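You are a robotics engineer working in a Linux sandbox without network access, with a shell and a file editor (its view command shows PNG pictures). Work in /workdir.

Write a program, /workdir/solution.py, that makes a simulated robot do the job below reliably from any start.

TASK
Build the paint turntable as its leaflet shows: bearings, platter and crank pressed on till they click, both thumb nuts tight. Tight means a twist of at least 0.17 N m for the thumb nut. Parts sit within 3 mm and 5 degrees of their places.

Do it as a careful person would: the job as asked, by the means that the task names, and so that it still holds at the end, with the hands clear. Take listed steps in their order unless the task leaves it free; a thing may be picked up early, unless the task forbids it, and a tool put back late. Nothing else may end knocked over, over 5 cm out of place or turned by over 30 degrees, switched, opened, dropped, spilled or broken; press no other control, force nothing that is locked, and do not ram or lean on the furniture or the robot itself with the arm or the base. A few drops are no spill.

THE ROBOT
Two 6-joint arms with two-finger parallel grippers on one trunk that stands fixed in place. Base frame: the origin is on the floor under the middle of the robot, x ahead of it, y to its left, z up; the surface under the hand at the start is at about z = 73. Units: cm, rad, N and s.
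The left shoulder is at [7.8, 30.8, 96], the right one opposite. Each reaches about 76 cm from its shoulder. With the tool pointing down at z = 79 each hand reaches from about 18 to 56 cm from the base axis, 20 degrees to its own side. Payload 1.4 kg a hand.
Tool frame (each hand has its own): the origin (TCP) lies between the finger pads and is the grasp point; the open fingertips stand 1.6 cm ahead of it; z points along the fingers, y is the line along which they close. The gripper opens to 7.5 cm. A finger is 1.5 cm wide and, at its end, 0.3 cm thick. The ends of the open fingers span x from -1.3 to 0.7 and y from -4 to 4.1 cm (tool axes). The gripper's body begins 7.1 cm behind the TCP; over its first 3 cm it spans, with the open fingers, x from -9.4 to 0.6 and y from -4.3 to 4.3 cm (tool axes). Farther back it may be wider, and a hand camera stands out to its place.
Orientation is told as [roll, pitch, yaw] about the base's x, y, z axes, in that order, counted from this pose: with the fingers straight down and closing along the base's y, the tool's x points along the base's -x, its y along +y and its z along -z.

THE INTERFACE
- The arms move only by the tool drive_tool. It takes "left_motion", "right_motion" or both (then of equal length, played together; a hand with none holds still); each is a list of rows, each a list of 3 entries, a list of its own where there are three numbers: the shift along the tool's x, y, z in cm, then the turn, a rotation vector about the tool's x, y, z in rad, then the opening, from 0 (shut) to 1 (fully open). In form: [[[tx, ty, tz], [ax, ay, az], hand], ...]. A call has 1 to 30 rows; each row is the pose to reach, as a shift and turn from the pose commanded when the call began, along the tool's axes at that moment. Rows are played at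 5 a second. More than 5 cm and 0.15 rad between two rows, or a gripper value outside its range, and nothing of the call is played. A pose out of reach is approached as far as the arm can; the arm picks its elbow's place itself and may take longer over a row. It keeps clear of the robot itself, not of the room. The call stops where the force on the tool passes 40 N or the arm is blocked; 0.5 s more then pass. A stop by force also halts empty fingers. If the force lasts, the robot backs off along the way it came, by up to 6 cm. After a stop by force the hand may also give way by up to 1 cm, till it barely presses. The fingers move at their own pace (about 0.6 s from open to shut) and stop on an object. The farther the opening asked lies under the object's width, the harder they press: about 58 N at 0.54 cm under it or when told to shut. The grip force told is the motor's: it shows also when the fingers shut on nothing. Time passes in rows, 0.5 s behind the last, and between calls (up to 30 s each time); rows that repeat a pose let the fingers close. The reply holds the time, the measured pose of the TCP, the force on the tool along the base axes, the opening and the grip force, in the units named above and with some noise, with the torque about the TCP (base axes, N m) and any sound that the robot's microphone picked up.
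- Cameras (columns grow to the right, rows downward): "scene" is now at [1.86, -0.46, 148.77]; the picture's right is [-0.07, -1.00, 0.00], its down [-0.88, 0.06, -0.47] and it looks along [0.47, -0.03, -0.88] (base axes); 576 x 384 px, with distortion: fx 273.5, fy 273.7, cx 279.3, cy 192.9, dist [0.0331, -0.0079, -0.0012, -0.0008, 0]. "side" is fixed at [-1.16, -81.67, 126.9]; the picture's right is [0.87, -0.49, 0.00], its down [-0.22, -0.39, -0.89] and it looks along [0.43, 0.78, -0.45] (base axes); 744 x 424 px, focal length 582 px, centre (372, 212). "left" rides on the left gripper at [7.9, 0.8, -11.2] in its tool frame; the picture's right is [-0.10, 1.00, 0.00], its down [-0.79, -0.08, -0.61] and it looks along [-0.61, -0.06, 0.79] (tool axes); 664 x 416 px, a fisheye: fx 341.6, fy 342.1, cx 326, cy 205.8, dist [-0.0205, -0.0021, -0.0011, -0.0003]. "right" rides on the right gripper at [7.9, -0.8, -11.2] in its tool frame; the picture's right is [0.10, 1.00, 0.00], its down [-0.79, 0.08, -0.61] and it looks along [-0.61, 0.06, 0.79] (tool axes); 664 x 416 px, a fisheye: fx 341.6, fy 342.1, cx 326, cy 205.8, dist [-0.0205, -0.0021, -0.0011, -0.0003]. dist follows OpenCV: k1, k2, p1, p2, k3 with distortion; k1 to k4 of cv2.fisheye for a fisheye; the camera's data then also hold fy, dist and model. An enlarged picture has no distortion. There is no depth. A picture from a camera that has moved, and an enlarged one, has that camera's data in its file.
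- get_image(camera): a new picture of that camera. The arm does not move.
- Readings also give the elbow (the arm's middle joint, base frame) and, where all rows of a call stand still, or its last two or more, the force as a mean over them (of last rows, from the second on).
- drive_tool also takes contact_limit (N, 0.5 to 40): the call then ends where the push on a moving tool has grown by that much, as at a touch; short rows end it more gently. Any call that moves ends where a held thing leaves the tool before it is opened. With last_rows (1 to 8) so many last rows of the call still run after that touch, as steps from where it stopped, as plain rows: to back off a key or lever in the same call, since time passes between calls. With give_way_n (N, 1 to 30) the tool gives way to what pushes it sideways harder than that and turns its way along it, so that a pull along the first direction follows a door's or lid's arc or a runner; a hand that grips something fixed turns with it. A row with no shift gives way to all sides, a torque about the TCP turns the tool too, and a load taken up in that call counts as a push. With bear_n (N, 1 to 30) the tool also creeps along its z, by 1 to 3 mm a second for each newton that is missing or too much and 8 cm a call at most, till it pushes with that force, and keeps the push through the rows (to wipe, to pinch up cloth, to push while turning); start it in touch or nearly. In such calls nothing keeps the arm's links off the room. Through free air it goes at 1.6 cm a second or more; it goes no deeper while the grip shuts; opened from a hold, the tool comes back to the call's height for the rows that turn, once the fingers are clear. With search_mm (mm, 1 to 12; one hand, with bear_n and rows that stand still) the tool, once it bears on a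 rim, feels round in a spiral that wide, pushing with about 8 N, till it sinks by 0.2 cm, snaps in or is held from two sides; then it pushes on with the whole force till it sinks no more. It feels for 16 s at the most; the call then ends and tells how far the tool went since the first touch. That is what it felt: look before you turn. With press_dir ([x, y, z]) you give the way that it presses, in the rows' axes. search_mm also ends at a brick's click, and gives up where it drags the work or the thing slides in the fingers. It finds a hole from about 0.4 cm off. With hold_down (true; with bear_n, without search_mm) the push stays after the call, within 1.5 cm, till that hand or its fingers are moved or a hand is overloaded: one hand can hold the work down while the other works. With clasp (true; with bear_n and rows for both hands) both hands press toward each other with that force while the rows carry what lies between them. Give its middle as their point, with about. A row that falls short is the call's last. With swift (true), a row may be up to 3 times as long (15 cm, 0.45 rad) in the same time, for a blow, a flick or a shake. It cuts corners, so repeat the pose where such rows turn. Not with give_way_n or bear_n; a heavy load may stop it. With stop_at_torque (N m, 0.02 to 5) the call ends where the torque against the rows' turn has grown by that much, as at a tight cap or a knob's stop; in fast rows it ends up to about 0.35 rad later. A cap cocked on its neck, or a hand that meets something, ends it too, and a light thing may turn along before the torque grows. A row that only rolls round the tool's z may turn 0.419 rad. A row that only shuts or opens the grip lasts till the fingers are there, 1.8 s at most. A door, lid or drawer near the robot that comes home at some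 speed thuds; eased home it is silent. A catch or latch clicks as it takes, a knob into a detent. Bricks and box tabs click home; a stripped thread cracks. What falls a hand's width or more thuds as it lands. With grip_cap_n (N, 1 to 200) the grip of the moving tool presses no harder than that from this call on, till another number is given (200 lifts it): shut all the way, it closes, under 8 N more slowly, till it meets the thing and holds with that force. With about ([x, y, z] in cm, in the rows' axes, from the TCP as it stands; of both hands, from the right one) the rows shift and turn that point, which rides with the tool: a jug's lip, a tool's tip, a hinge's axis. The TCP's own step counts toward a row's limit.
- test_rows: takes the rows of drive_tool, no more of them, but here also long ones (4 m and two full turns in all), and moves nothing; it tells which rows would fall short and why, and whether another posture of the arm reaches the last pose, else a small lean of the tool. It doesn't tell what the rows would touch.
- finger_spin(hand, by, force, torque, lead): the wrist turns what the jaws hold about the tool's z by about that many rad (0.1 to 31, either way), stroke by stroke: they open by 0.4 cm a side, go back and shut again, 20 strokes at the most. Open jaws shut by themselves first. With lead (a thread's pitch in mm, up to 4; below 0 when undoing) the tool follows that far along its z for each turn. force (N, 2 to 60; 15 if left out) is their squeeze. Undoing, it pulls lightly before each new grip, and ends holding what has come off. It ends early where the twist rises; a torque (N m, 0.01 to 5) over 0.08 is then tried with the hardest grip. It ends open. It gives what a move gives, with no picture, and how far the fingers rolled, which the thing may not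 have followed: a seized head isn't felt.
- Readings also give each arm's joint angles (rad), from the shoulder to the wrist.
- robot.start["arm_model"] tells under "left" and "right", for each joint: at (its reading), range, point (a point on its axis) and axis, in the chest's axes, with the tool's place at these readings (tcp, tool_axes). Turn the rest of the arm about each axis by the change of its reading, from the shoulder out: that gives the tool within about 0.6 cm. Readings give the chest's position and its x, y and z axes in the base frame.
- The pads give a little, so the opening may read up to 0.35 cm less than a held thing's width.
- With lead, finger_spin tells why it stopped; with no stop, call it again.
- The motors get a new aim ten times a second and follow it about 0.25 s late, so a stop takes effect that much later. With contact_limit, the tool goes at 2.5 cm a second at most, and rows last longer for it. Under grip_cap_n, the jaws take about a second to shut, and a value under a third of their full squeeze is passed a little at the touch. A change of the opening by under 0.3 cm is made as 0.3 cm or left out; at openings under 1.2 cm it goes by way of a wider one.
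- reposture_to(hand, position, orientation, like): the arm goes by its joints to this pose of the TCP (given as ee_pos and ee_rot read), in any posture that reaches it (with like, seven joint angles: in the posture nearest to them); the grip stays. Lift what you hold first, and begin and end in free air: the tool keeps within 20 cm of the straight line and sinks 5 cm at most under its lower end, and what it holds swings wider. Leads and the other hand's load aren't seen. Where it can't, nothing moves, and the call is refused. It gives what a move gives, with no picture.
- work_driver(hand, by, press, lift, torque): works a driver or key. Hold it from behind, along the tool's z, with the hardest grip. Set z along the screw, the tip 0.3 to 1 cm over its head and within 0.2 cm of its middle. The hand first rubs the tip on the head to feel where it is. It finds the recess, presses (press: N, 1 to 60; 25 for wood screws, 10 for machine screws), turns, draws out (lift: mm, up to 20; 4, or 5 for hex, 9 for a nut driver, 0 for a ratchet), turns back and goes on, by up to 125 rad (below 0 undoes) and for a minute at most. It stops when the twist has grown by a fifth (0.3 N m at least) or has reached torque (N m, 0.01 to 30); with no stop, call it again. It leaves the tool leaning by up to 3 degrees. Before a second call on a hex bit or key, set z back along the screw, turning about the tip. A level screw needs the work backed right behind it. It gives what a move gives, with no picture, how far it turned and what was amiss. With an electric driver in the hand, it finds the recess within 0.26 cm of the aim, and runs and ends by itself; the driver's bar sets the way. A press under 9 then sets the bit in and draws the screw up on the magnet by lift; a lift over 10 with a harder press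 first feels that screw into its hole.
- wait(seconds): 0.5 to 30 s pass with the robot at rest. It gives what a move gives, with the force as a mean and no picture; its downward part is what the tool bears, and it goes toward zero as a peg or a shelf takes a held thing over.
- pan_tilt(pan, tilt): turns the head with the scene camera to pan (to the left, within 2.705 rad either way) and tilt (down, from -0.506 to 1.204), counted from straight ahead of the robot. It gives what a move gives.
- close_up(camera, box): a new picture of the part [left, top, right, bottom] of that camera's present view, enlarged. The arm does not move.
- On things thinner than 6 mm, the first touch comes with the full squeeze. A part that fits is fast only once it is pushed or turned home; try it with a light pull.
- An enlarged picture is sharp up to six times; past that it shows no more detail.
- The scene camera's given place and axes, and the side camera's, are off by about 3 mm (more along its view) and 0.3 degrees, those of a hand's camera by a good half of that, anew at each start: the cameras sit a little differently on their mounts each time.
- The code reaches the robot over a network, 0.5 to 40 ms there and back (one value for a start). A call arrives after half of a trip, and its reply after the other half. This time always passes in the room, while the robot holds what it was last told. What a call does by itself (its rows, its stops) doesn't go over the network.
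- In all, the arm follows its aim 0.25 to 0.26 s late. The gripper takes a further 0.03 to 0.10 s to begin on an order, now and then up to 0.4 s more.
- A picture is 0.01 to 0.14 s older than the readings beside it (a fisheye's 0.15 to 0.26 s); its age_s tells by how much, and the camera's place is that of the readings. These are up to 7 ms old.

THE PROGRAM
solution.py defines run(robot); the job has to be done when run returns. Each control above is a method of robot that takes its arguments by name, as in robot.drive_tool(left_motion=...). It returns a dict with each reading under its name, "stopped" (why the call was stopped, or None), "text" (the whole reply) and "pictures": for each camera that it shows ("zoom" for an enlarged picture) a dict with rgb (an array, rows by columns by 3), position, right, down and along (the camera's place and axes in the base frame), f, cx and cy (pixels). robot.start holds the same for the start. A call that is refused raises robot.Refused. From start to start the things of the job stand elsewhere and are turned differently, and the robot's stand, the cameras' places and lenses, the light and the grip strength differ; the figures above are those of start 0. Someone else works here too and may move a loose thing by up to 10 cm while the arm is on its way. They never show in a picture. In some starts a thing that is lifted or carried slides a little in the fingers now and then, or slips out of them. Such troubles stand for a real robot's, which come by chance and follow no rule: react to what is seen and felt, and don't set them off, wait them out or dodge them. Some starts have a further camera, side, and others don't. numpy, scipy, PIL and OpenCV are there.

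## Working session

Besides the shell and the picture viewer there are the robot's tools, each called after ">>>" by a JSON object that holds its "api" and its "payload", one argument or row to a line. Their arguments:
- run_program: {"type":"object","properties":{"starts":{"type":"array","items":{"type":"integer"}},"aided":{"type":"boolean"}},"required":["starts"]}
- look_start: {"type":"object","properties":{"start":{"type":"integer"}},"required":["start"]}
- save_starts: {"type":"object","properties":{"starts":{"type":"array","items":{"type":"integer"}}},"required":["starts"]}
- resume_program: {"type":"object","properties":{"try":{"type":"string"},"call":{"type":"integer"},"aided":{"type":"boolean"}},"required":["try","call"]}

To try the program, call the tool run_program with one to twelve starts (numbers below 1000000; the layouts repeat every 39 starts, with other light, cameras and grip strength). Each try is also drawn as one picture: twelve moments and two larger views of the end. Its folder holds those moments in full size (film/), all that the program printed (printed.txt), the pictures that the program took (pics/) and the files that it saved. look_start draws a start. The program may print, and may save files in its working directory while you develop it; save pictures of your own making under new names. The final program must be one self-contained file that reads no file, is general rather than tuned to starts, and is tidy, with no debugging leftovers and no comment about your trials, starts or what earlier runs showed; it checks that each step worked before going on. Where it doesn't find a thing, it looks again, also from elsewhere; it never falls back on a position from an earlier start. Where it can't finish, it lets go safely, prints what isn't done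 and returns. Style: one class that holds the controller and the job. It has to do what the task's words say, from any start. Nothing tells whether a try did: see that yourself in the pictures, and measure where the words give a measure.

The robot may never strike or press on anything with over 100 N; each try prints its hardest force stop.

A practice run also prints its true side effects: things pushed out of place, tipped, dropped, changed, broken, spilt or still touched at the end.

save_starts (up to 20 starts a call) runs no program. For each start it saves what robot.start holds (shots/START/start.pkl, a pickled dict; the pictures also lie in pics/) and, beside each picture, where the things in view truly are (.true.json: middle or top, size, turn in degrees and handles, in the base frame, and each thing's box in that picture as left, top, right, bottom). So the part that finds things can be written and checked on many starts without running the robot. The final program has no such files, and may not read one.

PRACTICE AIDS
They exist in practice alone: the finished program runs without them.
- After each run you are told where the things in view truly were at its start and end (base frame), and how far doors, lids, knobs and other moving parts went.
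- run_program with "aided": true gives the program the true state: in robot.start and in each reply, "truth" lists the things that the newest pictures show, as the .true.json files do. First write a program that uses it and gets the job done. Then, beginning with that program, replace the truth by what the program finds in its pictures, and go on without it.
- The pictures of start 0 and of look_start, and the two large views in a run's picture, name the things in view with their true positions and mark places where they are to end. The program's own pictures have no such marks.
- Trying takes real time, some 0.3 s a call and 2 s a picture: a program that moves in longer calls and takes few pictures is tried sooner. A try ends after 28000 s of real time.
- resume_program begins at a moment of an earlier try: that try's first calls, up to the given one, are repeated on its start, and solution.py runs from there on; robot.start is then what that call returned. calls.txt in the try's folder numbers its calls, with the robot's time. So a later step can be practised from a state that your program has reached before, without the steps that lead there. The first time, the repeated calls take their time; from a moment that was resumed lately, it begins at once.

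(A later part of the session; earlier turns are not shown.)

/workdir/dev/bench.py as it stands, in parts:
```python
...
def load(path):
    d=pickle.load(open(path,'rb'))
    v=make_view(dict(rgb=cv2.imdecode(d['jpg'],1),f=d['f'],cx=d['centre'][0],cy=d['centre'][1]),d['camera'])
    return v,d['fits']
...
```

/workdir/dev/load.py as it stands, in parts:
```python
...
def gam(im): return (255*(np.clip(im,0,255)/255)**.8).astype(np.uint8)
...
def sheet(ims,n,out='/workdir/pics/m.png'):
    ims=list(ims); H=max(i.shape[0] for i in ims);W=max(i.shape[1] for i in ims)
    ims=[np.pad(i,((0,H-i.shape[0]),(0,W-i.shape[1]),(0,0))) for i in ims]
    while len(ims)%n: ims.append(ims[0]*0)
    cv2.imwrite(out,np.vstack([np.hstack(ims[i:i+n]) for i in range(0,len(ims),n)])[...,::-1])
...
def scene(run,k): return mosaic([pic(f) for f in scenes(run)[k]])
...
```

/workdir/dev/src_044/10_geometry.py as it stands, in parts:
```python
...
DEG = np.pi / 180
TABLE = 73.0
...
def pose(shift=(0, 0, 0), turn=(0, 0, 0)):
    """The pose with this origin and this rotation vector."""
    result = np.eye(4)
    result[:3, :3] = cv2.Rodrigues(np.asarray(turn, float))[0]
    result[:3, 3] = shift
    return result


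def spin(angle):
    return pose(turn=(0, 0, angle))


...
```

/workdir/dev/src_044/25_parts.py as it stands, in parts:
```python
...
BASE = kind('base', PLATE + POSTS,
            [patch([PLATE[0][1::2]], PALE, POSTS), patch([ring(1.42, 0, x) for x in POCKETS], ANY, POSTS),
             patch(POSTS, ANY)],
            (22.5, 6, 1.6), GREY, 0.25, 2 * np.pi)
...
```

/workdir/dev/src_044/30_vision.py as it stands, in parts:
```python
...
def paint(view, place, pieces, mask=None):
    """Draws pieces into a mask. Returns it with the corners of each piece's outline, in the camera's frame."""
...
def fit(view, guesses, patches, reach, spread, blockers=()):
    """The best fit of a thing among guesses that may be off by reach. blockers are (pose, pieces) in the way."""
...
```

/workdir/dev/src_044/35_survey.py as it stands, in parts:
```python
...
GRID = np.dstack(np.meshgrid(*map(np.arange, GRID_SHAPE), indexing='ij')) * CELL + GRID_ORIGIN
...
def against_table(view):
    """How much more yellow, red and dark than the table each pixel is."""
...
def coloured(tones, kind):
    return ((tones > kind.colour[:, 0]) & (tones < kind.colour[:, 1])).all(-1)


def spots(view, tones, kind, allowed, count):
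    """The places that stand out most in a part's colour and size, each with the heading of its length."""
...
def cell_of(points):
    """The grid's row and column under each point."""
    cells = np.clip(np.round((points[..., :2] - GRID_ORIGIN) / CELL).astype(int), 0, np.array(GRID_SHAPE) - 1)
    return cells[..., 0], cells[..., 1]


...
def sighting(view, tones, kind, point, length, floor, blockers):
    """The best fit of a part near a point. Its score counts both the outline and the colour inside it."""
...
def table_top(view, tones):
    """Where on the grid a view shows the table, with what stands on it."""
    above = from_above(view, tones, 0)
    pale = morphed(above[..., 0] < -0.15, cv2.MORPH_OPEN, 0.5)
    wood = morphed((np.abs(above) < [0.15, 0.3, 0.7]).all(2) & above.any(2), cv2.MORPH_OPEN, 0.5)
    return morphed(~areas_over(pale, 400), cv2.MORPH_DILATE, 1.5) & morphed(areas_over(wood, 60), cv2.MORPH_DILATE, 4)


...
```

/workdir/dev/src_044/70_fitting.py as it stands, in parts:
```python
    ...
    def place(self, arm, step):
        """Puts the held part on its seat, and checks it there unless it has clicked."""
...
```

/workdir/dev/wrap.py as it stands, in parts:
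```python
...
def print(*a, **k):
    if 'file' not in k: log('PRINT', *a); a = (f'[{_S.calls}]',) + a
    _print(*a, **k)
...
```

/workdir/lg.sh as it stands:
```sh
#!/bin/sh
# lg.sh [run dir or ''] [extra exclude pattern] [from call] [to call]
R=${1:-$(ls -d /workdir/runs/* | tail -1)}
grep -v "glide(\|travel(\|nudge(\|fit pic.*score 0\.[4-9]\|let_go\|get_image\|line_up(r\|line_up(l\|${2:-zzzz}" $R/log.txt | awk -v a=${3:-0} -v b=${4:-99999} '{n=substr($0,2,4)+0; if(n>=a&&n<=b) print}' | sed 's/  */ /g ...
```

>>> {"api": "run_program", "payload": {
  "starts": [69,109,71,115,133,103,99,80,81,82,78,79]
}}

```text
start 69: the program ran to its end; ended at 1549 s after 1006 calls; force stops 0; side effects: none; picture: runs/045_start69/film.png
truly, at the start (base frame, cm): turntable base middle [43.1, -7.9, 75.8], turned -95.0 degrees; blue gear middle [44.6, 13.6, 75.3], turned -163.0 degrees; yellow gear middle [52.6, -8.1, 74.6], turned -174.0 degrees; green gear middle [50.8, -26.5, 75.3], turned 145.0 degrees; spacer sleeve middle [27.2, -9.9, 74.0], turned 113.0 degrees; spacer sleeve middle [33.7, 11.7, 74.0], turned -161.0 degrees; clear cover middle [32.0, -4.3, 74.6], turned -90.0 degrees; ball bearing middle [50.8, 2.5, 73.4], turned 78.0 degrees; ball bearing middle [27.5, 5.8, 73.4], turned 7.0 degrees; ball bearing middle [35.3, 18.5, 73.4], turned 153.0 degrees; thumb nut middle [44.3, -27.5, 73.7], turned 143.0 degrees; thumb nut middle [52.7, -19.8, 73.7], turned -49.0 degrees; white platter middle [55.9, 13.0, 74.0], turned 40.0 degrees; red crank middle [60.6, -19.3, 73.9], turned 123.0 degrees; blue valve middle [33.2, -50.6, 76.2], turned -145.0 degrees; orange valve middle [33.0, -57.8, 76.2], turned -110.0 degrees
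truly, at the end (base frame, cm): turntable base middle [43.4, -7.8, 75.8], turned -93.0 degrees; blue gear middle [43.6, -3.6, 76.5], turned -13.0 degrees; yellow gear middle [43.3, -8.2, 75.8], turned 114.0 degrees; green gear middle [43.2, -11.7, 76.5], turned -167.0 degrees; spacer sleeve middle [42.8, -17.2, 75.6], turned -1.0 degrees; spacer sleeve middle [43.8, 1.6, 75.6], turned -47.0 degrees; clear cover middle [43.4, -7.8, 77.0], turned -93.0 degrees; ball bearing middle [43.2, -11.6, 74.5], turned 87.0 degrees; ball bearing middle [43.6, -3.6, 74.5], turned -125.0 degrees; ball bearing middle [43.4, -8.2, 74.5], turned -17.0 degrees; thumb nut middle [43.9, 1.6, 78.1], turned -127.0 degrees; thumb nut middle [42.9, -17.3, 78.1], turned 25.0 degrees; white platter middle [43.6, -3.6, 78.7], turned 47.0 degrees; red crank middle [44.1, -12.6, 79.1], turned -47.0 degrees; orange valve middle [33.0, -57.8, 76.2], turned -110.0 degrees; blue valve middle [33.2, -50.6, 76.2], turned -145.0 degrees
[337] Setback: the sleeve is not where it was.
[1006] The turntable is built.

start 109: the program ran to its end; ended at 121 s after 72 calls; force stops 0; side effects: none; picture: runs/045_start109/film.png
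truly, at the start (base frame, cm): turntable base middle [48.5, -4.3, 75.8], turned -90.0 degrees; blue gear middle [63.7, -28.6, 75.3], turned -76.0 degrees; yellow gear middle [58.0, -20.7, 74.7], turned 98.0 degrees; green gear middle [43.3, -21.8, 75.3], turned 71.0 degrees; spacer sleeve middle [49.4, 15.2, 74.0], turned -123.0 degrees; spacer sleeve middle [31.0, 10.1, 74.0], turned 71.0 degrees; clear cover middle [37.0, -4.3, 74.6], turned -90.0 degrees; ball bearing middle [35.8, 11.9, 73.4], turned -44.0 degrees; ball bearing middle [54.6, 0.9, 73.4], turned -165.0 degrees; ball bearing middle [41.6, 15.9, 73.4], turned 136.0 degrees; thumb nut middle [52.2, 10.6, 73.7], turned -104.0 degrees; thumb nut middle [56.5, -6.6, 73.7], turned -94.0 degrees; white platter middle [60.2, 16.8, 74.0], turned 172.0 degrees; red crank middle [42.8, -2.4, 73.9], turned 106.0 degrees; blue pipe middle [41.5, -33.5, 78.1], turned 90.0 degrees; white pipe middle [46.5, -33.5, 78.1], turned 90.0 degrees
truly, at the end (base frame, cm): turntable base middle [48.5, -4.3, 75.8], turned -90.0 degrees; blue gear middle [63.7, -28.6, 75.3], turned -76.0 degrees; yellow gear middle [58.0, -20.7, 74.7], turned 98.0 degrees; green gear middle [43.3, -21.8, 75.3], turned 71.0 degrees; spacer sleeve middle [49.4, 15.2, 74.0], turned -123.0 degrees; spacer sleeve middle [31.0, 10.1, 74.0], turned 71.0 degrees; clear cover middle [37.0, -4.3, 74.6], turned -90.0 degrees; ball bearing middle [35.8, 11.9, 73.4], turned -44.0 degrees; ball bearing middle [54.6, 0.9, 73.4], turned -165.0 degrees; ball bearing middle [41.6, 15.9, 73.4], turned 136.0 degrees; thumb nut middle [52.2, 10.6, 73.7], turned -104.0 degrees; thumb nut middle [56.5, -6.6, 73.7], turned -94.0 degrees; white platter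 middle [60.2, 16.8, 74.0], turned 172.0 degrees; red crank middle [42.8, -2.4, 73.9], turned 106.0 degrees; orange valve middle [38.0, -57.8, 76.2], turned -110.0 degrees; blue valve middle [38.2, -50.6, 76.2], turned -145.0 degrees
[9] Setback: the base is not in sight.
[16] Setback: the base is not in sight.
[23] Setback: the base is not in sight.
[30] Setback: the base is not in sight.
[37] Setback: the base is not in sight.
[44] Setback: the base is not in sight.
[51] Setback: the base is not in sight.
[58] Setback: the base is not in sight.
[65] Setback: the base is not in sight.
[72] Setback: the base is not in sight.
[72] Not done: bearing, bearing, bearing, blue gear, yellow gear, green gear, sleeve, sleeve, cover, thumb nut, thumb nut, platter, crank.

start 71: the program ran to its end; ended at 1437 s after 966 calls; force stops 0; side effects: none; picture: runs/045_start71/film.png
truly, at the start (base frame, cm): turntable base middle [42.6, -17.9, 75.8], turned -92.0 degrees; blue gear middle [50.6, -10.0, 75.3], turned -89.0 degrees; yellow gear middle [58.3, -0.6, 74.7], turned 90.0 degrees; green gear middle [51.9, -35.0, 75.3], turned 65.0 degrees; spacer sleeve middle [59.3, 5.7, 74.0], turned -70.0 degrees; spacer sleeve middle [61.6, -13.3, 74.0], turned 9.0 degrees; clear cover middle [32.0, -14.3, 74.6], turned -90.0 degrees; ball bearing middle [35.2, 9.7, 73.4], turned 12.0 degrees; ball bearing middle [49.0, 0.0, 73.4], turned -132.0 degrees; ball bearing middle [40.3, 6.2, 73.4], turned 75.0 degrees; thumb nut middle [63.6, -19.8, 73.7], turned -31.0 degrees; thumb nut middle [50.9, -18.9, 73.7], turned 12.0 degrees; white platter middle [48.0, 7.6, 74.0], turned -162.0 degrees; red crank middle [35.2, -33.6, 73.9], turned 126.0 degrees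; blue pipe middle [36.5, -43.5, 78.1], turned 90.0 degrees; white pipe middle [41.5, -43.5, 78.1], turned 90.0 degrees
truly, at the end (base frame, cm): turntable base middle [42.7, -17.9, 75.8], turned -91.0 degrees; blue gear middle [42.8, -13.7, 76.5], turned -19.0 degrees; yellow gear middle [42.7, -18.3, 75.8], turned 76.0 degrees; green gear middle [42.6, -21.8, 76.5], turned -33.0 degrees; spacer sleeve middle [42.9, -8.4, 75.6], turned -53.0 degrees; spacer sleeve middle [42.5, -27.4, 75.6], turned -2.0 degrees; clear cover middle [42.7, -18.0, 77.0], turned -91.0 degrees; ball bearing middle [42.8, -13.6, 74.5], turned -138.0 degrees; ball bearing middle [42.6, -21.7, 74.5], turned -152.0 degrees; ball bearing middle [42.7, -18.3, 74.5], turned 132.0 degrees; thumb nut middle [42.5, -27.3, 78.1], turned -46.0 degrees; thumb nut middle [42.9, -8.4, 78.1], turned -113.0 degrees; white platter middle [42.8, -13.7, 78.7], turned 162.0 degrees; red crank middle [43.8, -22.5, 79.1], turned -33.0 degrees; blue valve middle [33.2, -60.6, 76.2], turned -145.0 degrees; orange valve middle [33.0, -67.8, 76.2], turned -110.0 degrees
[638] Setback: the thumb nut is not where it was.
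[966] The turntable is built.

start 115: the program ran to its end; ended at 1721 s after 1179 calls; force stops 0; side effects: none; picture: runs/045_start115/film.png
truly, at the start (base frame, cm): turntable base middle [47.1, 0.6, 75.8], turned -92.0 degrees; blue gear middle [67.4, 1.0, 75.3], turned 97.0 degrees; yellow gear middle [55.5, 16.5, 74.7], turned -169.0 degrees; green gear middle [48.2, 18.6, 75.3], turned 170.0 degrees; spacer sleeve middle [43.5, 19.8, 74.0], turned 167.0 degrees; spacer sleeve middle [32.2, 12.7, 74.0], turned 112.0 degrees; clear cover middle [37.0, 0.8, 74.6], turned -90.0 degrees; ball bearing middle [39.2, 16.4, 73.4], turned -27.0 degrees; ball bearing middle [55.0, 24.0, 73.4], turned 158.0 degrees; ball bearing middle [38.8, 23.9, 73.4], turned 164.0 degrees; thumb nut middle [34.3, -14.8, 73.7], turned 29.0 degrees; thumb nut middle [45.7, -17.6, 73.7], turned -114.0 degrees; white platter middle [63.5, 23.0, 74.0], turned -171.0 degrees; red crank middle [67.4, -9.6, 73.9], turned -122.0 degrees; blue valve middle [38.2, -45.6, 76.2], turned -145.0 degrees; stop cap middle [39.5, -39.0, 74.5], turned 90.0 degrees
truly, at the end (base frame, cm): turntable base middle [47.3, 0.5, 75.8], turned -93.0 degrees; blue gear middle [47.4, 4.7, 76.5], turned 79.0 degrees; yellow gear middle [47.2, 0.1, 75.8], turned 178.0 degrees; green gear middle [47.1, -3.3, 76.5], turned 176.0 degrees; spacer sleeve middle [47.7, 9.9, 75.6], turned -163.0 degrees; spacer sleeve middle [46.9, -8.9, 75.6], turned -64.0 degrees; clear cover middle [47.2, 0.5, 77.0], turned -93.0 degrees; ball bearing middle [47.3, 0.1, 74.5], turned -69.0 degrees; ball bearing middle [47.1, -3.3, 74.5], turned -175.0 degrees; ball bearing middle [47.5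, 4.7, 74.5], turned 12.0 degrees; thumb nut middle [47.7, 9.9, 78.1], turned 26.0 degrees; thumb nut middle [46.9, -9.0, 78.1], turned -135.0 degrees; white platter middle [47.4, 4.7, 78.7], turned -102.0 degrees; red crank middle [46.4, -2.2, 79.1], turned 122.0 degrees; orange valve middle [38.1, -52.8, 76.2], turned -110.0 degrees; blue valve middle [38.2, -45.6, 76.2], turned -145.0 degrees
[1117] Setback: the crank is not where it was.
[1179] The turntable is built.

start 133: the program ran to its end; ended at 1539 s after 1024 calls; force stops 0; side effects: none; picture: runs/045_start133/film.png
truly, at the start (base frame, cm): turntable base middle [47.8, 0.4, 75.8], turned -90.0 degrees; blue gear middle [34.8, 24.3, 75.4], turned 102.0 degrees; yellow gear middle [47.6, 21.6, 74.7], turned 153.0 degrees; green gear middle [66.3, -5.0, 75.3], turned -136.0 degrees; spacer sleeve middle [53.5, -14.6, 74.0], turned -87.0 degrees; spacer sleeve middle [42.7, 15.0, 74.0], turned 54.0 degrees; clear cover middle [37.0, 0.7, 74.6], turned -90.0 degrees; ball bearing middle [54.4, 20.7, 73.4], turned -56.0 degrees; ball bearing middle [56.4, 9.9, 73.4], turned -175.0 degrees; thumb nut middle [67.1, -11.3, 73.7], turned 1.0 degrees; thumb nut middle [62.0, -16.0, 73.7], turned -76.0 degrees; white platter middle [61.1, 22.5, 74.0], turned 86.0 degrees; red crank middle [42.2, -15.7, 73.9], turned -142.0 degrees; blue pipe middle [41.5, -28.5, 78.1], turned 90.0 degrees; white pipe middle [46.5, -28.5, 78.1], turned 90.0 degrees; red pipe middle [51.5, -28.5, 78.1], turned 90.0 degrees
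truly, at the end (base frame, cm): turntable base middle [47.3, 0.5, 75.8], turned -90.0 degrees; blue gear middle [47.3, 4.7, 76.5], turned -135.0 degrees; yellow gear middle [47.4, 0.1, 75.8], turned -92.0 degrees; green gear middle [47.3, -3.5, 76.5], turned -131.0 degrees; spacer sleeve middle [47.3, -9.0, 75.6], turned -55.0 degrees; spacer sleeve middle [47.3, 9.9, 75.6], turned 102.0 degrees; clear cover middle [47.3, 0.4, 77.0], turned -90.0 degrees; ball bearing middle [47.3, 4.7, 74.5], turned -55.0 degrees; ball bearing middle [47.3, -3.4, 74.5], turned 117.0 degrees; ball bearing middle [47.3, 0.1, 74.5], turned -166.0 degrees; thumb nut middle [47.3, -9.0, 78.1], turned -24.0 degrees; thumb nut middle [47.3, 9.9, 78.1], turned -99.0 degrees; white platter middle [47.3, 4.7, 78.7], turned 45.0 degrees; red crank middle [46.4, -4.5, 79.1], turned -131.0 degrees; orange valve middle [38.0, -52.8, 76.2], turned -110.0 degrees; blue valve middle [38.2, -45.6, 76.2], turned -145.0 degrees
[1024] The turntable is built.

start 103: the program ran to its end; ended at 1363 s after 910 calls; force stops 0; side effects: none; picture: runs/045_start103/film.png
truly, at the start (base frame, cm): turntable base middle [40.3, -9.6, 75.8], turned -79.0 degrees; blue gear middle [57.0, -9.0, 76.0], turned -90.0 degrees; yellow gear middle [52.6, 0.3, 74.7], turned 30.0 degrees; green gear middle [31.3, -31.4, 75.3], turned 168.0 degrees; spacer sleeve middle [40.6, 4.6, 74.0], turned -75.0 degrees; spacer sleeve middle [59.0, 10.9, 74.0], turned -5.0 degrees; clear cover middle [32.0, -9.3, 74.6], turned -90.0 degrees; ball bearing middle [50.3, -5.8, 73.4], turned -158.0 degrees; ball bearing middle [29.9, 6.1, 73.4], turned 149.0 degrees; ball bearing middle [37.2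, 13.4, 73.4], turned 65.0 degrees; thumb nut middle [46.0, -27.3, 73.7], turned -169.0 degrees; thumb nut middle [26.8, -7.2, 73.7], turned 153.0 degrees; white platter middle [48.5, 15.4, 74.0], turned 134.0 degrees; red crank middle [43.2, -33.3, 73.9], turned -180.0 degrees; blue pipe middle [36.5, -38.5, 78.1], turned 90.0 degrees; white pipe middle [41.5, -38.5, 78.1], turned 90.0 degrees
truly, at the end (base frame, cm): turntable base middle [40.3, -9.6, 75.8], turned -79.0 degrees; blue gear middle [39.5, -5.5, 76.5], turned -111.0 degrees; yellow gear middle [40.4, -10.0, 75.8], turned 28.0 degrees; green gear middle [41.0, -13.4, 76.5], turned 165.0 degrees; spacer sleeve middle [38.4, -0.4, 75.6], turned -88.0 degrees; spacer sleeve middle [42.2, -18.9, 75.6], turned -10.0 degrees; clear cover middle [40.3, -9.7, 77.0], turned -79.0 degrees; ball bearing middle [40.4, -10.0, 74.5], turned -118.0 degrees; ball bearing middle [39.4, -5.5, 74.5], turned 62.0 degrees; ball bearing middle [41.0, -13.4, 74.5], turned 56.0 degrees; thumb nut middle [38.4, -0.4, 78.1], turned 125.0 degrees; thumb nut middle [42.1, -18.9, 78.1], turned 143.0 degrees; white platter middle [39.5, -5.5, 78.7], turned 130.0 degrees; red crank middle [40.7, -12.2, 79.1], turned 105.0 degrees; blue valve middle [33.2, -55.6, 76.2], turned -145.0 degrees; orange valve middle [33.0, -62.8, 76.2], turned -110.0 degrees
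[910] The turntable is built.

start 99: the program ran to its end; ended at 987 s after 727 calls; force stops 0; side effects: tt small on the floor; picture: runs/045_start99/film.png
truly, at the start (base frame, cm): turntable base middle [46.6, -5.8, 75.8], turned -107.0 degrees; blue gear middle [62.1, -35.5, 75.3], turned 152.0 degrees; yellow gear middle [51.6, -31.6, 74.7], turned -174.0 degrees; green gear middle [34.1, 5.1, 74.3], turned 48.0 degrees; spacer sleeve middle [36.9, -18.7, 74.0], turned -80.0 degrees; spacer sleeve middle [42.8, -28.7, 74.0], turned -48.0 degrees; clear cover middle [32.0, -9.3, 74.6], turned -90.0 degrees; ball bearing middle [37.4, -1.1, 73.4], turned -146.0 degrees; ball bearing middle [26.6, 7.1, 73.4], turned 79.0 degrees; ball bearing middle [57.8, 6.0, 73.4], turned -113.0 degrees; thumb nut middle [49.6, -22.1, 73.7], turned 50.0 degrees; thumb nut middle [29.5, -25.8, 73.7], turned 25.0 degrees; white platter middle [57.7, 15.2, 74.0], turned 104.0 degrees; red crank middle [36.9, -31.5, 73.9], turned -155.0 degrees; blue pipe middle [36.5, -38.5, 78.1], turned 90.0 degrees; blue valve middle [33.2, -55.6, 76.2], turned -145.0 degrees
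truly, at the end (base frame, cm): turntable base middle [46.6, -5.8, 75.8], turned -107.0 degrees; blue gear middle [47.9, -1.8, 76.5], turned 156.0 degrees; yellow gear middle [46.5, -6.2, 75.8], turned -132.0 degrees; green gear middle [50.3, 59.9, 2.0], turned 86.0 degrees; spacer sleeve middle [36.9, -18.7, 74.0], turned -80.0 degrees; spacer sleeve middle [42.8, -28.7, 74.0], turned -48.0 degrees; clear cover middle [32.0, -9.3, 74.6], turned -90.0 degrees; ball bearing middle [46.5, -6.2, 74.5], turned 160.0 degrees; ball bearing middle [47.9, -1.8, 74.5], turned 129.0 degrees; ball bearing middle [45.5, -9.5, 74.5], turned -152.0 degrees; thumb nut middle [49.6, -22.1, 73.7], turned 50.0 degrees; thumb nut middle [29.5, -25.8, 73.7], turned 25.0 degrees; white platter middle [40.1, 5.1, 74.0], turned -67.0 degrees; red crank middle [36.9, -31.5, 73.9], turned -155.0 degrees; blue valve middle [33.2, -55.6, 76.2], turned -145.0 degrees; orange valve middle [33.0, -62.8, 76.2], turned -110.0 degrees
[292] Setback: the green gear is not where it was.
[309] Setback: the green gear is not where it was.
[369] Setback: no green gear is in sight.
[423] Setback: no green gear is in sight.
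[474] Setback: no green gear is in sight.
[524] Setback: no green gear is in sight.
[575] Setback: no green gear is in sight.
[627] Setback: no green gear is in sight.
[676] Setback: no green gear is in sight.
[727] Setback: no green gear is in sight.
[727] Not done: green gear, sleeve, sleeve, cover, thumb nut, thumb nut, platter, crank.

start 80: the program ran to its end; ended at 1463 s after 958 calls; force stops 0; side effects: none; picture: runs/045_start80/film.png
truly, at the start (base frame, cm): turntable base middle [50.3, -0.2, 75.8], turned -115.0 degrees; blue gear middle [62.0, -4.0, 76.0], turned -90.0 degrees; yellow gear middle [62.0, 3.5, 75.3], turned -70.0 degrees; green gear middle [41.7, 16.9, 75.3], turned -82.0 degrees; spacer sleeve middle [37.4, 10.6, 74.0], turned -32.0 degrees; spacer sleeve middle [51.4, -23.5, 74.0], turned -152.0 degrees; clear cover middle [37.0, -4.3, 74.6], turned -90.0 degrees; ball bearing middle [53.8, 17.7, 73.4], turned 63.0 degrees; ball bearing middle [32.0, -1.7, 73.4], turned -35.0 degrees; ball bearing middle [32.5, 12.6, 73.4], turned -131.0 degrees; thumb nut middle [32.2, -15.8, 73.7], turned -161.0 degrees; thumb nut middle [49.0, -16.8, 73.7], turned 152.0 degrees; white platter middle [67.6, 15.0, 74.0], turned 96.0 degrees; red crank middle [38.0, -20.2, 73.9], turned 92.0 degrees; blue valve middle [38.2, -50.6, 76.2], turned -145.0 degrees; stop cap middle [39.5, -44.0, 74.5], turned 90.0 degrees
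truly, at the end (base frame, cm): turntable base middle [50.4, -0.1, 75.8], turned -114.0 degrees; blue gear middle [52.1, 3.7, 76.5], turned -117.0 degrees; yellow gear middle [50.2, -0.5, 75.8], turned -69.0 degrees; green gear middle [48.8, -3.6, 76.5], turned -87.0 degrees; spacer sleeve middle [54.3, 8.5, 75.6], turned -17.0 degrees; spacer sleeve middle [46.4, -8.8, 75.6], turned -131.0 degrees; clear cover middle [50.4, -0.2, 77.0], turned -114.0 degrees; ball bearing middle [52.1, 3.7, 74.5], turned 48.0 degrees; ball bearing middle [48.8, -3.6, 74.5], turned 121.0 degrees; ball bearing middle [50.2, -0.5, 74.5], turned -16.0 degrees; thumb nut middle [54.3, 8.5, 78.1], turned -136.0 degrees; thumb nut middle [46.5, -8.7, 78.1], turned 159.0 degrees; white platter middle [52.1, 3.7, 78.7], turned 122.0 degrees; red crank middle [48.6, -2.4, 79.1], turned 97.0 degrees; orange valve middle [38.0, -57.8, 76.2], turned -110.0 degrees; blue valve middle [38.2, -50.6, 76.2], turned -145.0 degrees
[342] Setback: the sleeve is not where it was.
[958] The turntable is built.

start 81: the program ran to its end; ended at 1769 s after 1213 calls; force stops 0; side effects: none; picture: runs/045_start81/film.png
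truly, at the start (base frame, cm): turntable base middle [46.4, -12.9, 75.8], turned -88.0 degrees; blue gear middle [58.2, -7.2, 75.5], turned -128.0 degrees; yellow gear middle [29.2, -22.1, 74.7], turned -61.0 degrees; green gear middle [57.2, 1.9, 75.3], turned -126.0 degrees; spacer sleeve middle [68.3, 11.4, 74.0], turned -156.0 degrees; spacer sleeve middle [59.7, 9.2, 74.0], turned -19.0 degrees; clear cover middle [37.0, -14.3, 74.6], turned -90.0 degrees; ball bearing middle [65.0, 2.5, 73.4], turned -13.0 degrees; ball bearing middle [56.4, -7.1, 73.4], turned -139.0 degrees; ball bearing middle [33.0, -0.5, 73.4], turned 152.0 degrees; thumb nut middle [47.5, -34.8, 73.7], turned -41.0 degrees; thumb nut middle [56.0, -15.4, 73.7], turned 114.0 degrees; white platter middle [42.3, 5.8, 74.0], turned -116.0 degrees; red crank middle [57.2, -28.9, 73.9], turned -57.0 degrees; blue pipe middle [41.5, -43.5, 78.1], turned 90.0 degrees; white pipe middle [46.5, -43.5, 78.1], turned 90.0 degrees
truly, at the end (base frame, cm): turntable base middle [46.9, -12.9, 75.8], turned -87.0 degrees; blue gear middle [46.7, -8.6, 76.5], turned -91.0 degrees; yellow gear middle [46.9, -13.3, 75.8], turned -73.0 degrees; green gear middle [47.1, -16.7, 76.5], turned 61.0 degrees; spacer sleeve middle [46.5, -3.5, 75.6], turned -131.0 degrees; spacer sleeve middle [47.3, -22.3, 75.6], turned -42.0 degrees; clear cover middle [46.9, -12.9, 77.0], turned -87.0 degrees; ball bearing middle [46.9, -13.3, 74.5], turned -1.0 degrees; ball bearing middle [47.1, -16.7, 74.5], turned -99.0 degrees; ball bearing middle [46.7, -8.6, 74.5], turned 63.0 degrees; thumb nut middle [46.5, -3.4, 78.1], turned 27.0 degrees; thumb nut middle [47.3, -22.3, 78.1], turned -21.0 degrees; white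 platter middle [46.7, -8.6, 78.7], turned -150.0 degrees; red crank middle [48.4, -16.7, 79.1], turned 2.0 degrees; blue valve middle [38.2, -60.6, 76.2], turned -145.0 degrees; stop cap middle [39.5, -54.0, 74.5], turned 90.0 degrees
[495] Setback: the fingers miss the green gear.
[574] Setback: the green gear is not where it was.
[1213] The turntable is built.

start 82: the program ran to its end; ended at 1716 s after 1151 calls; force stops 0; side effects: none; picture: runs/045_start82/film.png
truly, at the start (base frame, cm): turntable base middle [50.6, -8.6, 75.8], turned -87.0 degrees; blue gear middle [58.4, -6.6, 75.3], turned 89.0 degrees; yellow gear middle [40.4, 6.1, 74.7], turned 84.0 degrees; green gear middle [45.0, 12.2, 76.1], turned -119.0 degrees; spacer sleeve middle [42.5, -3.7, 74.0], turned 60.0 degrees; spacer sleeve middle [31.7, -0.4, 74.0], turned 174.0 degrees; clear cover middle [37.1, -8.9, 74.6], turned -88.0 degrees; ball bearing middle [60.8, 5.9, 73.4], turned -120.0 degrees; ball bearing middle [33.6, 9.9, 73.4], turned 33.0 degrees; ball bearing middle [45.9, 12.6, 73.4], turned 96.0 degrees; thumb nut middle [57.6, -23.5, 73.7], turned -95.0 degrees; thumb nut middle [45.0, -30.7, 73.7], turned 68.0 degrees; white platter middle [58.5, 12.3, 74.0], turned 175.0 degrees; red crank middle [36.8, -27.3, 73.9], turned 158.0 degrees; blue pipe middle [41.5, -38.5, 78.1], turned 90.0 degrees; white pipe middle [46.5, -38.5, 78.1], turned 90.0 degrees
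truly, at the end (base frame, cm): turntable base middle [50.7, -8.6, 75.8], turned -88.0 degrees; blue gear middle [50.6, -4.4, 76.5], turned 55.0 degrees; yellow gear middle [50.7, -9.0, 75.8], turned -49.0 degrees; green gear middle [50.8, -12.5, 76.5], turned 102.0 degrees; spacer sleeve middle [50.4, 0.9, 75.6], turned -24.0 degrees; spacer sleeve middle [51.0, -18.1, 75.6], turned 7.0 degrees; clear cover middle [50.7, -8.7, 77.0], turned -88.0 degrees; ball bearing middle [50.7, -9.0, 74.5], turned -118.0 degrees; ball bearing middle [50.6, -4.4, 74.5], turned -66.0 degrees; ball bearing middle [50.8, -12.5, 74.5], turned 88.0 degrees; thumb nut middle [50.9, -18.1, 78.1], turned -119.0 degrees; thumb nut middle [50.4, 0.8, 78.1], turned 123.0 degrees; white platter middle [50.6, -4.4, 78.7], turned -71.0 degrees; red crank middle [50.5, -11.2, 79.1], turned 102.0 degrees; blue valve middle [38.2, -55.6, 76.2], turned -145.0 degrees; orange valve middle [38.0, -62.8, 76.2], turned -110.0 degrees
[1151] The turntable is built.

start 78: the program ran to its end; ended at 1498 s after 1040 calls; force stops 0; side effects: none; picture: runs/045_start78/film.png
truly, at the start (base frame, cm): turntable base middle [36.1, -17.4, 75.8], turned -84.0 degrees; blue gear middle [52.0, -14.0, 76.0], turned -90.0 degrees; yellow gear middle [56.5, -7.1, 74.6], turned -90.0 degrees; green gear middle [34.0, 0.7, 75.6], turned -62.0 degrees; spacer sleeve middle [48.1, 0.5, 74.0], turned 150.0 degrees; spacer sleeve middle [22.4, -0.8, 74.0], turned -1.0 degrees; clear cover middle [27.0, -14.3, 74.6], turned -90.0 degrees; ball bearing middle [43.8, -16.2, 73.4], turned 126.0 degrees; ball bearing middle [55.0, 1.2, 73.4], turned -111.0 degrees; ball bearing middle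 [34.6, 0.5, 73.4], turned -21.0 degrees; thumb nut middle [44.1, -36.2, 73.7], turned -132.0 degrees; thumb nut middle [54.0, -27.1, 73.7], turned 63.0 degrees; white platter middle [44.6, 8.0, 74.0], turned -165.0 degrees; red crank middle [40.9, 0.3, 73.9], turned 71.0 degrees; blue pipe middle [31.5, -43.5, 78.1], turned 90.0 degrees; white pipe middle [36.5, -43.5, 78.1], turned 90.0 degrees
truly, at the end (base frame, cm): turntable base middle [35.8, -17.4, 75.8], turned -85.0 degrees; blue gear middle [35.5, -13.2, 76.5], turned -63.0 degrees; yellow gear middle [35.8, -17.8, 75.8], turned 16.0 degrees; green gear middle [36.2, -21.3, 76.5], turned -83.0 degrees; spacer sleeve middle [36.6, -26.9, 75.6], turned 123.0 degrees; spacer sleeve middle [35.1, -8.0, 75.6], turned -57.0 degrees; clear cover middle [35.9, -17.5, 77.0], turned -85.0 degrees; ball bearing middle [35.5, -13.2, 74.5], turned 59.0 degrees; ball bearing middle [35.8, -17.8, 74.5], turned -136.0 degrees; ball bearing middle [36.1, -21.2, 74.5], turned -115.0 degrees; thumb nut middle [35.1, -8.0, 78.1], turned 148.0 degrees; thumb nut middle [36.6, -26.8, 78.1], turned -34.0 degrees; white platter middle [35.5, -13.2, 78.7], turned 116.0 degrees; red crank middle [37.5, -21.7, 79.1], turned -19.0 degrees; blue valve middle [28.2, -60.6, 76.2], turned -145.0 degrees; stop cap middle [29.5, -54.0, 74.5], turned 90.0 degrees
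[1040] The turntable is built.

start 79: the program ran to its end; ended at 1877 s after 1253 calls; force stops 0; side effects: none; picture: runs/045_start79/film.png
truly, at the start (base frame, cm): turntable base middle [57.8, -7.4, 75.8], turned -98.0 degrees; blue gear middle [67.0, -9.0, 76.0], turned -90.0 degrees; yellow gear middle [63.1, 11.8, 74.7], turned 141.0 degrees; green gear middle [48.1, -23.2, 75.3], turned 145.0 degrees; spacer sleeve middle [70.4, 10.1, 74.0], turned -75.0 degrees; spacer sleeve middle [40.0, 5.0, 74.0], turned -110.0 degrees; clear cover middle [42.0, -9.3, 74.6], turned -90.0 degrees; ball bearing middle [39.2, 14.1, 73.4], turned 11.0 degrees; ball bearing middle [35.9, -7.6, 73.4], turned -3.0 degrees; ball bearing middle [48.2, 0.1, 73.4], turned 171.0 degrees; thumb nut middle [39.4, -32.7, 73.7], turned -126.0 degrees; thumb nut middle [45.1, -29.0, 73.7], turned 30.0 degrees; white platter middle [47.9, 10.9, 74.0], turned 174.0 degrees; red crank middle [48.1, -12.1, 73.9], turned 65.0 degrees; blue pipe middle [46.5, -38.5, 78.1], turned 90.0 degrees; white pipe middle [51.5, -38.5, 78.1], turned 90.0 degrees
truly, at the end (base frame, cm): turntable base middle [58.1, -7.5, 75.8], turned -101.0 degrees; blue gear middle [58.9, -3.3, 76.5], turned -107.0 degrees; yellow gear middle [58.1, -7.8, 75.8], turned 134.0 degrees; green gear middle [57.4, -11.2, 76.5], turned 142.0 degrees; spacer sleeve middle [56.3, -16.7, 75.6], turned 171.0 degrees; spacer sleeve middle [59.9, 1.8, 75.6], turned -93.0 degrees; clear cover middle [58.1, -7.4, 77.0], turned -101.0 degrees; ball bearing middle [57.4, -11.2, 74.5], turned -21.0 degrees; ball bearing middle [58.0, -7.9, 74.5], turned 6.0 degrees; ball bearing middle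 [58.9, -3.3, 74.5], turned 87.0 degrees; thumb nut middle [56.3, -16.7, 78.1], turned -22.0 degrees; thumb nut middle [59.9, 1.8, 78.1], turned 102.0 degrees; white platter middle [58.9, -3.3, 78.7], turned -102.0 degrees; red crank middle [58.4, -12.0, 79.1], turned -38.0 degrees; blue valve middle [43.2, -55.6, 76.2], turned -145.0 degrees; orange valve middle [43.0, -62.8, 76.2], turned -110.0 degrees
[1253] The turntable is built.
```

```bash
cd /workdir; cp -r src dev/src_045
cat > dev/t53.py <<'EOF'
exec(open('/workdir/dev/load.py').read())
v=scene('045_start109',0); tones=against_table(v)
im=gam(v.image)
print(v.image.shape, v.image.mean((0,1)))
truth=pose((48.5,-4.3,74.6))@spin(-90*DEG)
ins=paint(v,truth,BASE.patches[0].pieces)[0]>0
print('base tones',np.percentile(tones[ins],[10,50,90],axis=0),'coloured',coloured(tones[ins],BASE).mean(), 'rgb', np.median(v.image[ins],0))
allowed = table_top(v, tones) & (np.abs(GRID - [46, -5]) < [31, 55]).all(2)
print('allowed at base',allowed[cell_of(truth[:3,3])], allowed.mean())
for p,l in spots(v,tones,BASE,allowed,6):
    m=sighting(v,tones,BASE,p,l,TABLE,[]); print(p,l/DEG,m.score,m.place[:3,3])
m=fit(v,[truth,truth@spin(np.pi)],BASE.patches,1.2,[.8,.8,.8,.02,.02,.1]); print(m.score)
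c=np.dstack([coloured(tones,BASE)*255]*3).astype(np.uint8)
sheet([cv2.resize(x,None,fx=.5,fy=.5,interpolation=cv2.INTER_AREA) for x in (im,c)],1)
EOF
python dev/t53.py; ./lg.sh runs/045_start99 'collect|pan_tilt|anchor|reposture' 270 325 | cut -c1-190
```

```text
(745, 1601, 3) [232.43 226.03 212.  ]
base tones [[-0.05 -0.   -0.02]
 [-0.05 -0.   -0.02]
 [-0.04  0.   -0.01]] coloured 0.0 rgb [254.61 254.61 254.58]
allowed at base True 0.6067590497737556
0.3011065982623003
[270 351.1] =close_in w 4.97 F [-0.6, 1.5, -0.4] d(mm) [-0.12 0.28 -0.74]
[274 355.4] fit pic274 score 0.39 n 173 d(mm) [-0.27 -0.06 -2.24] (deg) [0.6 0.81 -0.62] at [35.25 2.44 81.39] lean 114.9
[274 355.4] put_down(left, green gear)
[274 355.4] plan_put_down(left, green gear) -> [40.39 3.18 75.49] w 3.04 F [0.1, 1.1, -4.6]
[277 364.7] lower(left, 0.71, 1) tcp [40.01 3.14 75.1 ] w 3.04 F [-2.9, 1.5, 3.0] part [-7.26 -8.87 -1.9 ] lean 36.8 hd 75.5
[281 370.0] survey()
[283 376.0] > pan_tilt None 
[289 376.0] collect(ns, arr)
[289 376.0] =collect missing 
[289 376.0] =survey missing base [46.81 -5.68 74.6 ] -105.6
[289 376.0] pick(right green gear c1.5 w1.2 o4.5 tilt33 at [43.16 7.17 73.25] lean 40)
[292 388.1] fit pic292 score 0.12 n 273 d(mm) [-0.67 27.2 3.22] (deg) [-2.98 2.11 11.94] at [43.97 8.88 75.23] lean 36.5
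[292 388.1] fit pic292 score 0.12 n 259 d(mm) [15.77 32.79 20.94] (deg) [34.31 -22.51 -61.65] at [43.73 8.95 75.09] lean 39.0
[292 388.1] fit pic292 score 0.15 n 277 d(mm) [-9.2 21.45 -4.05] (deg) [2.28 48.53 -3.37] at [41.8 9.06 76.69] lean 93.4
[292 388.1] !! pick Setback the green gear is not where it was w0 [(2.05, 5.52), (2.05, 5.52), (4.44, 5.52), (4.44, 5.52)]
[292 388.1] PRINT Setback: the green gear is not where it was.
[292 388.1] free_hands()
[296 393.9] > reposture_to None 
[296 393.9] anchor(right) tcp [41.86 4.91 84.24] w 5.46 F [-0.7, 0.6, 0.3]
[296 393.9] survey([-0.12,1.12])
[298 400.3] > pan_tilt None 
[304 400.3] collect(ns, arr)
[304 400.3] =collect missing 
[304 400.3] =survey missing base [46.81 -5.68 74.6 ] -105.6
[304 400.3] carry_out(green gear)
[304 400.3] fetch(green gear)
[304 400.3] pick(right green gear c1.5 w1.2 o4.5 tilt48 at [48.68 15.48 73.25] lean 40)
[309 414.5] fit pic309 score 0.11 n 251 d(mm) [-5.71 20.41 1.92] (deg) [-3.72 2.37 1.16] at [48.85 17.04 74.69] lean 36.5
[309 414.5] fit pic309 score 0.10 n 261 d(mm) [13.62 32.04 20.06] (deg) [36.53 -15.78 -13.31] at [48.86 16.98 75.01] lean 39.7
[309 414.5] fit pic309 score 0.13 n 224 d(mm) [11.45 27.69 -4.96] (deg) [25.51 -22.74 21.47] at [49.52 17.75 77.32] lean 118.7
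[309 414.5] !! pick Setback the green gear is not where it was w0 [(4.44, 5.52), (4.44, 5.52), (4.44, 5.52), (4.44, 5.52)]
[309 414.5] PRINT Setback: the green gear is not where it was.
[309 414.5] free_hands()
[310 416.6] > drive_tool None heard: thud
[313 420.1] > reposture_to None 
[313 420.1] anchor(right) tcp [47.3 13.11 83.68] w 5.46 F [0.2, 0.2, -1.3]
[313 420.1] survey([0.10,1.00])
[315 427.4] > pan_tilt None 
[321 427.4] collect(ns, arr)
[321 427.4] =collect missing green gear
[321 427.4] =survey missing green gear base [46.81 -5.68 74.6 ] -105.6
[321 427.4] carry_out(green gear)
[321 427.4] fetch(green gear)
[321 427.4] search(green gear)
[324 437.5] collect(ns, arr, False)
[324 437.5] =collect missing green gear
[324 437.5] collect(ns, arr, True)
[324 437.5] =collect missing green gear
```

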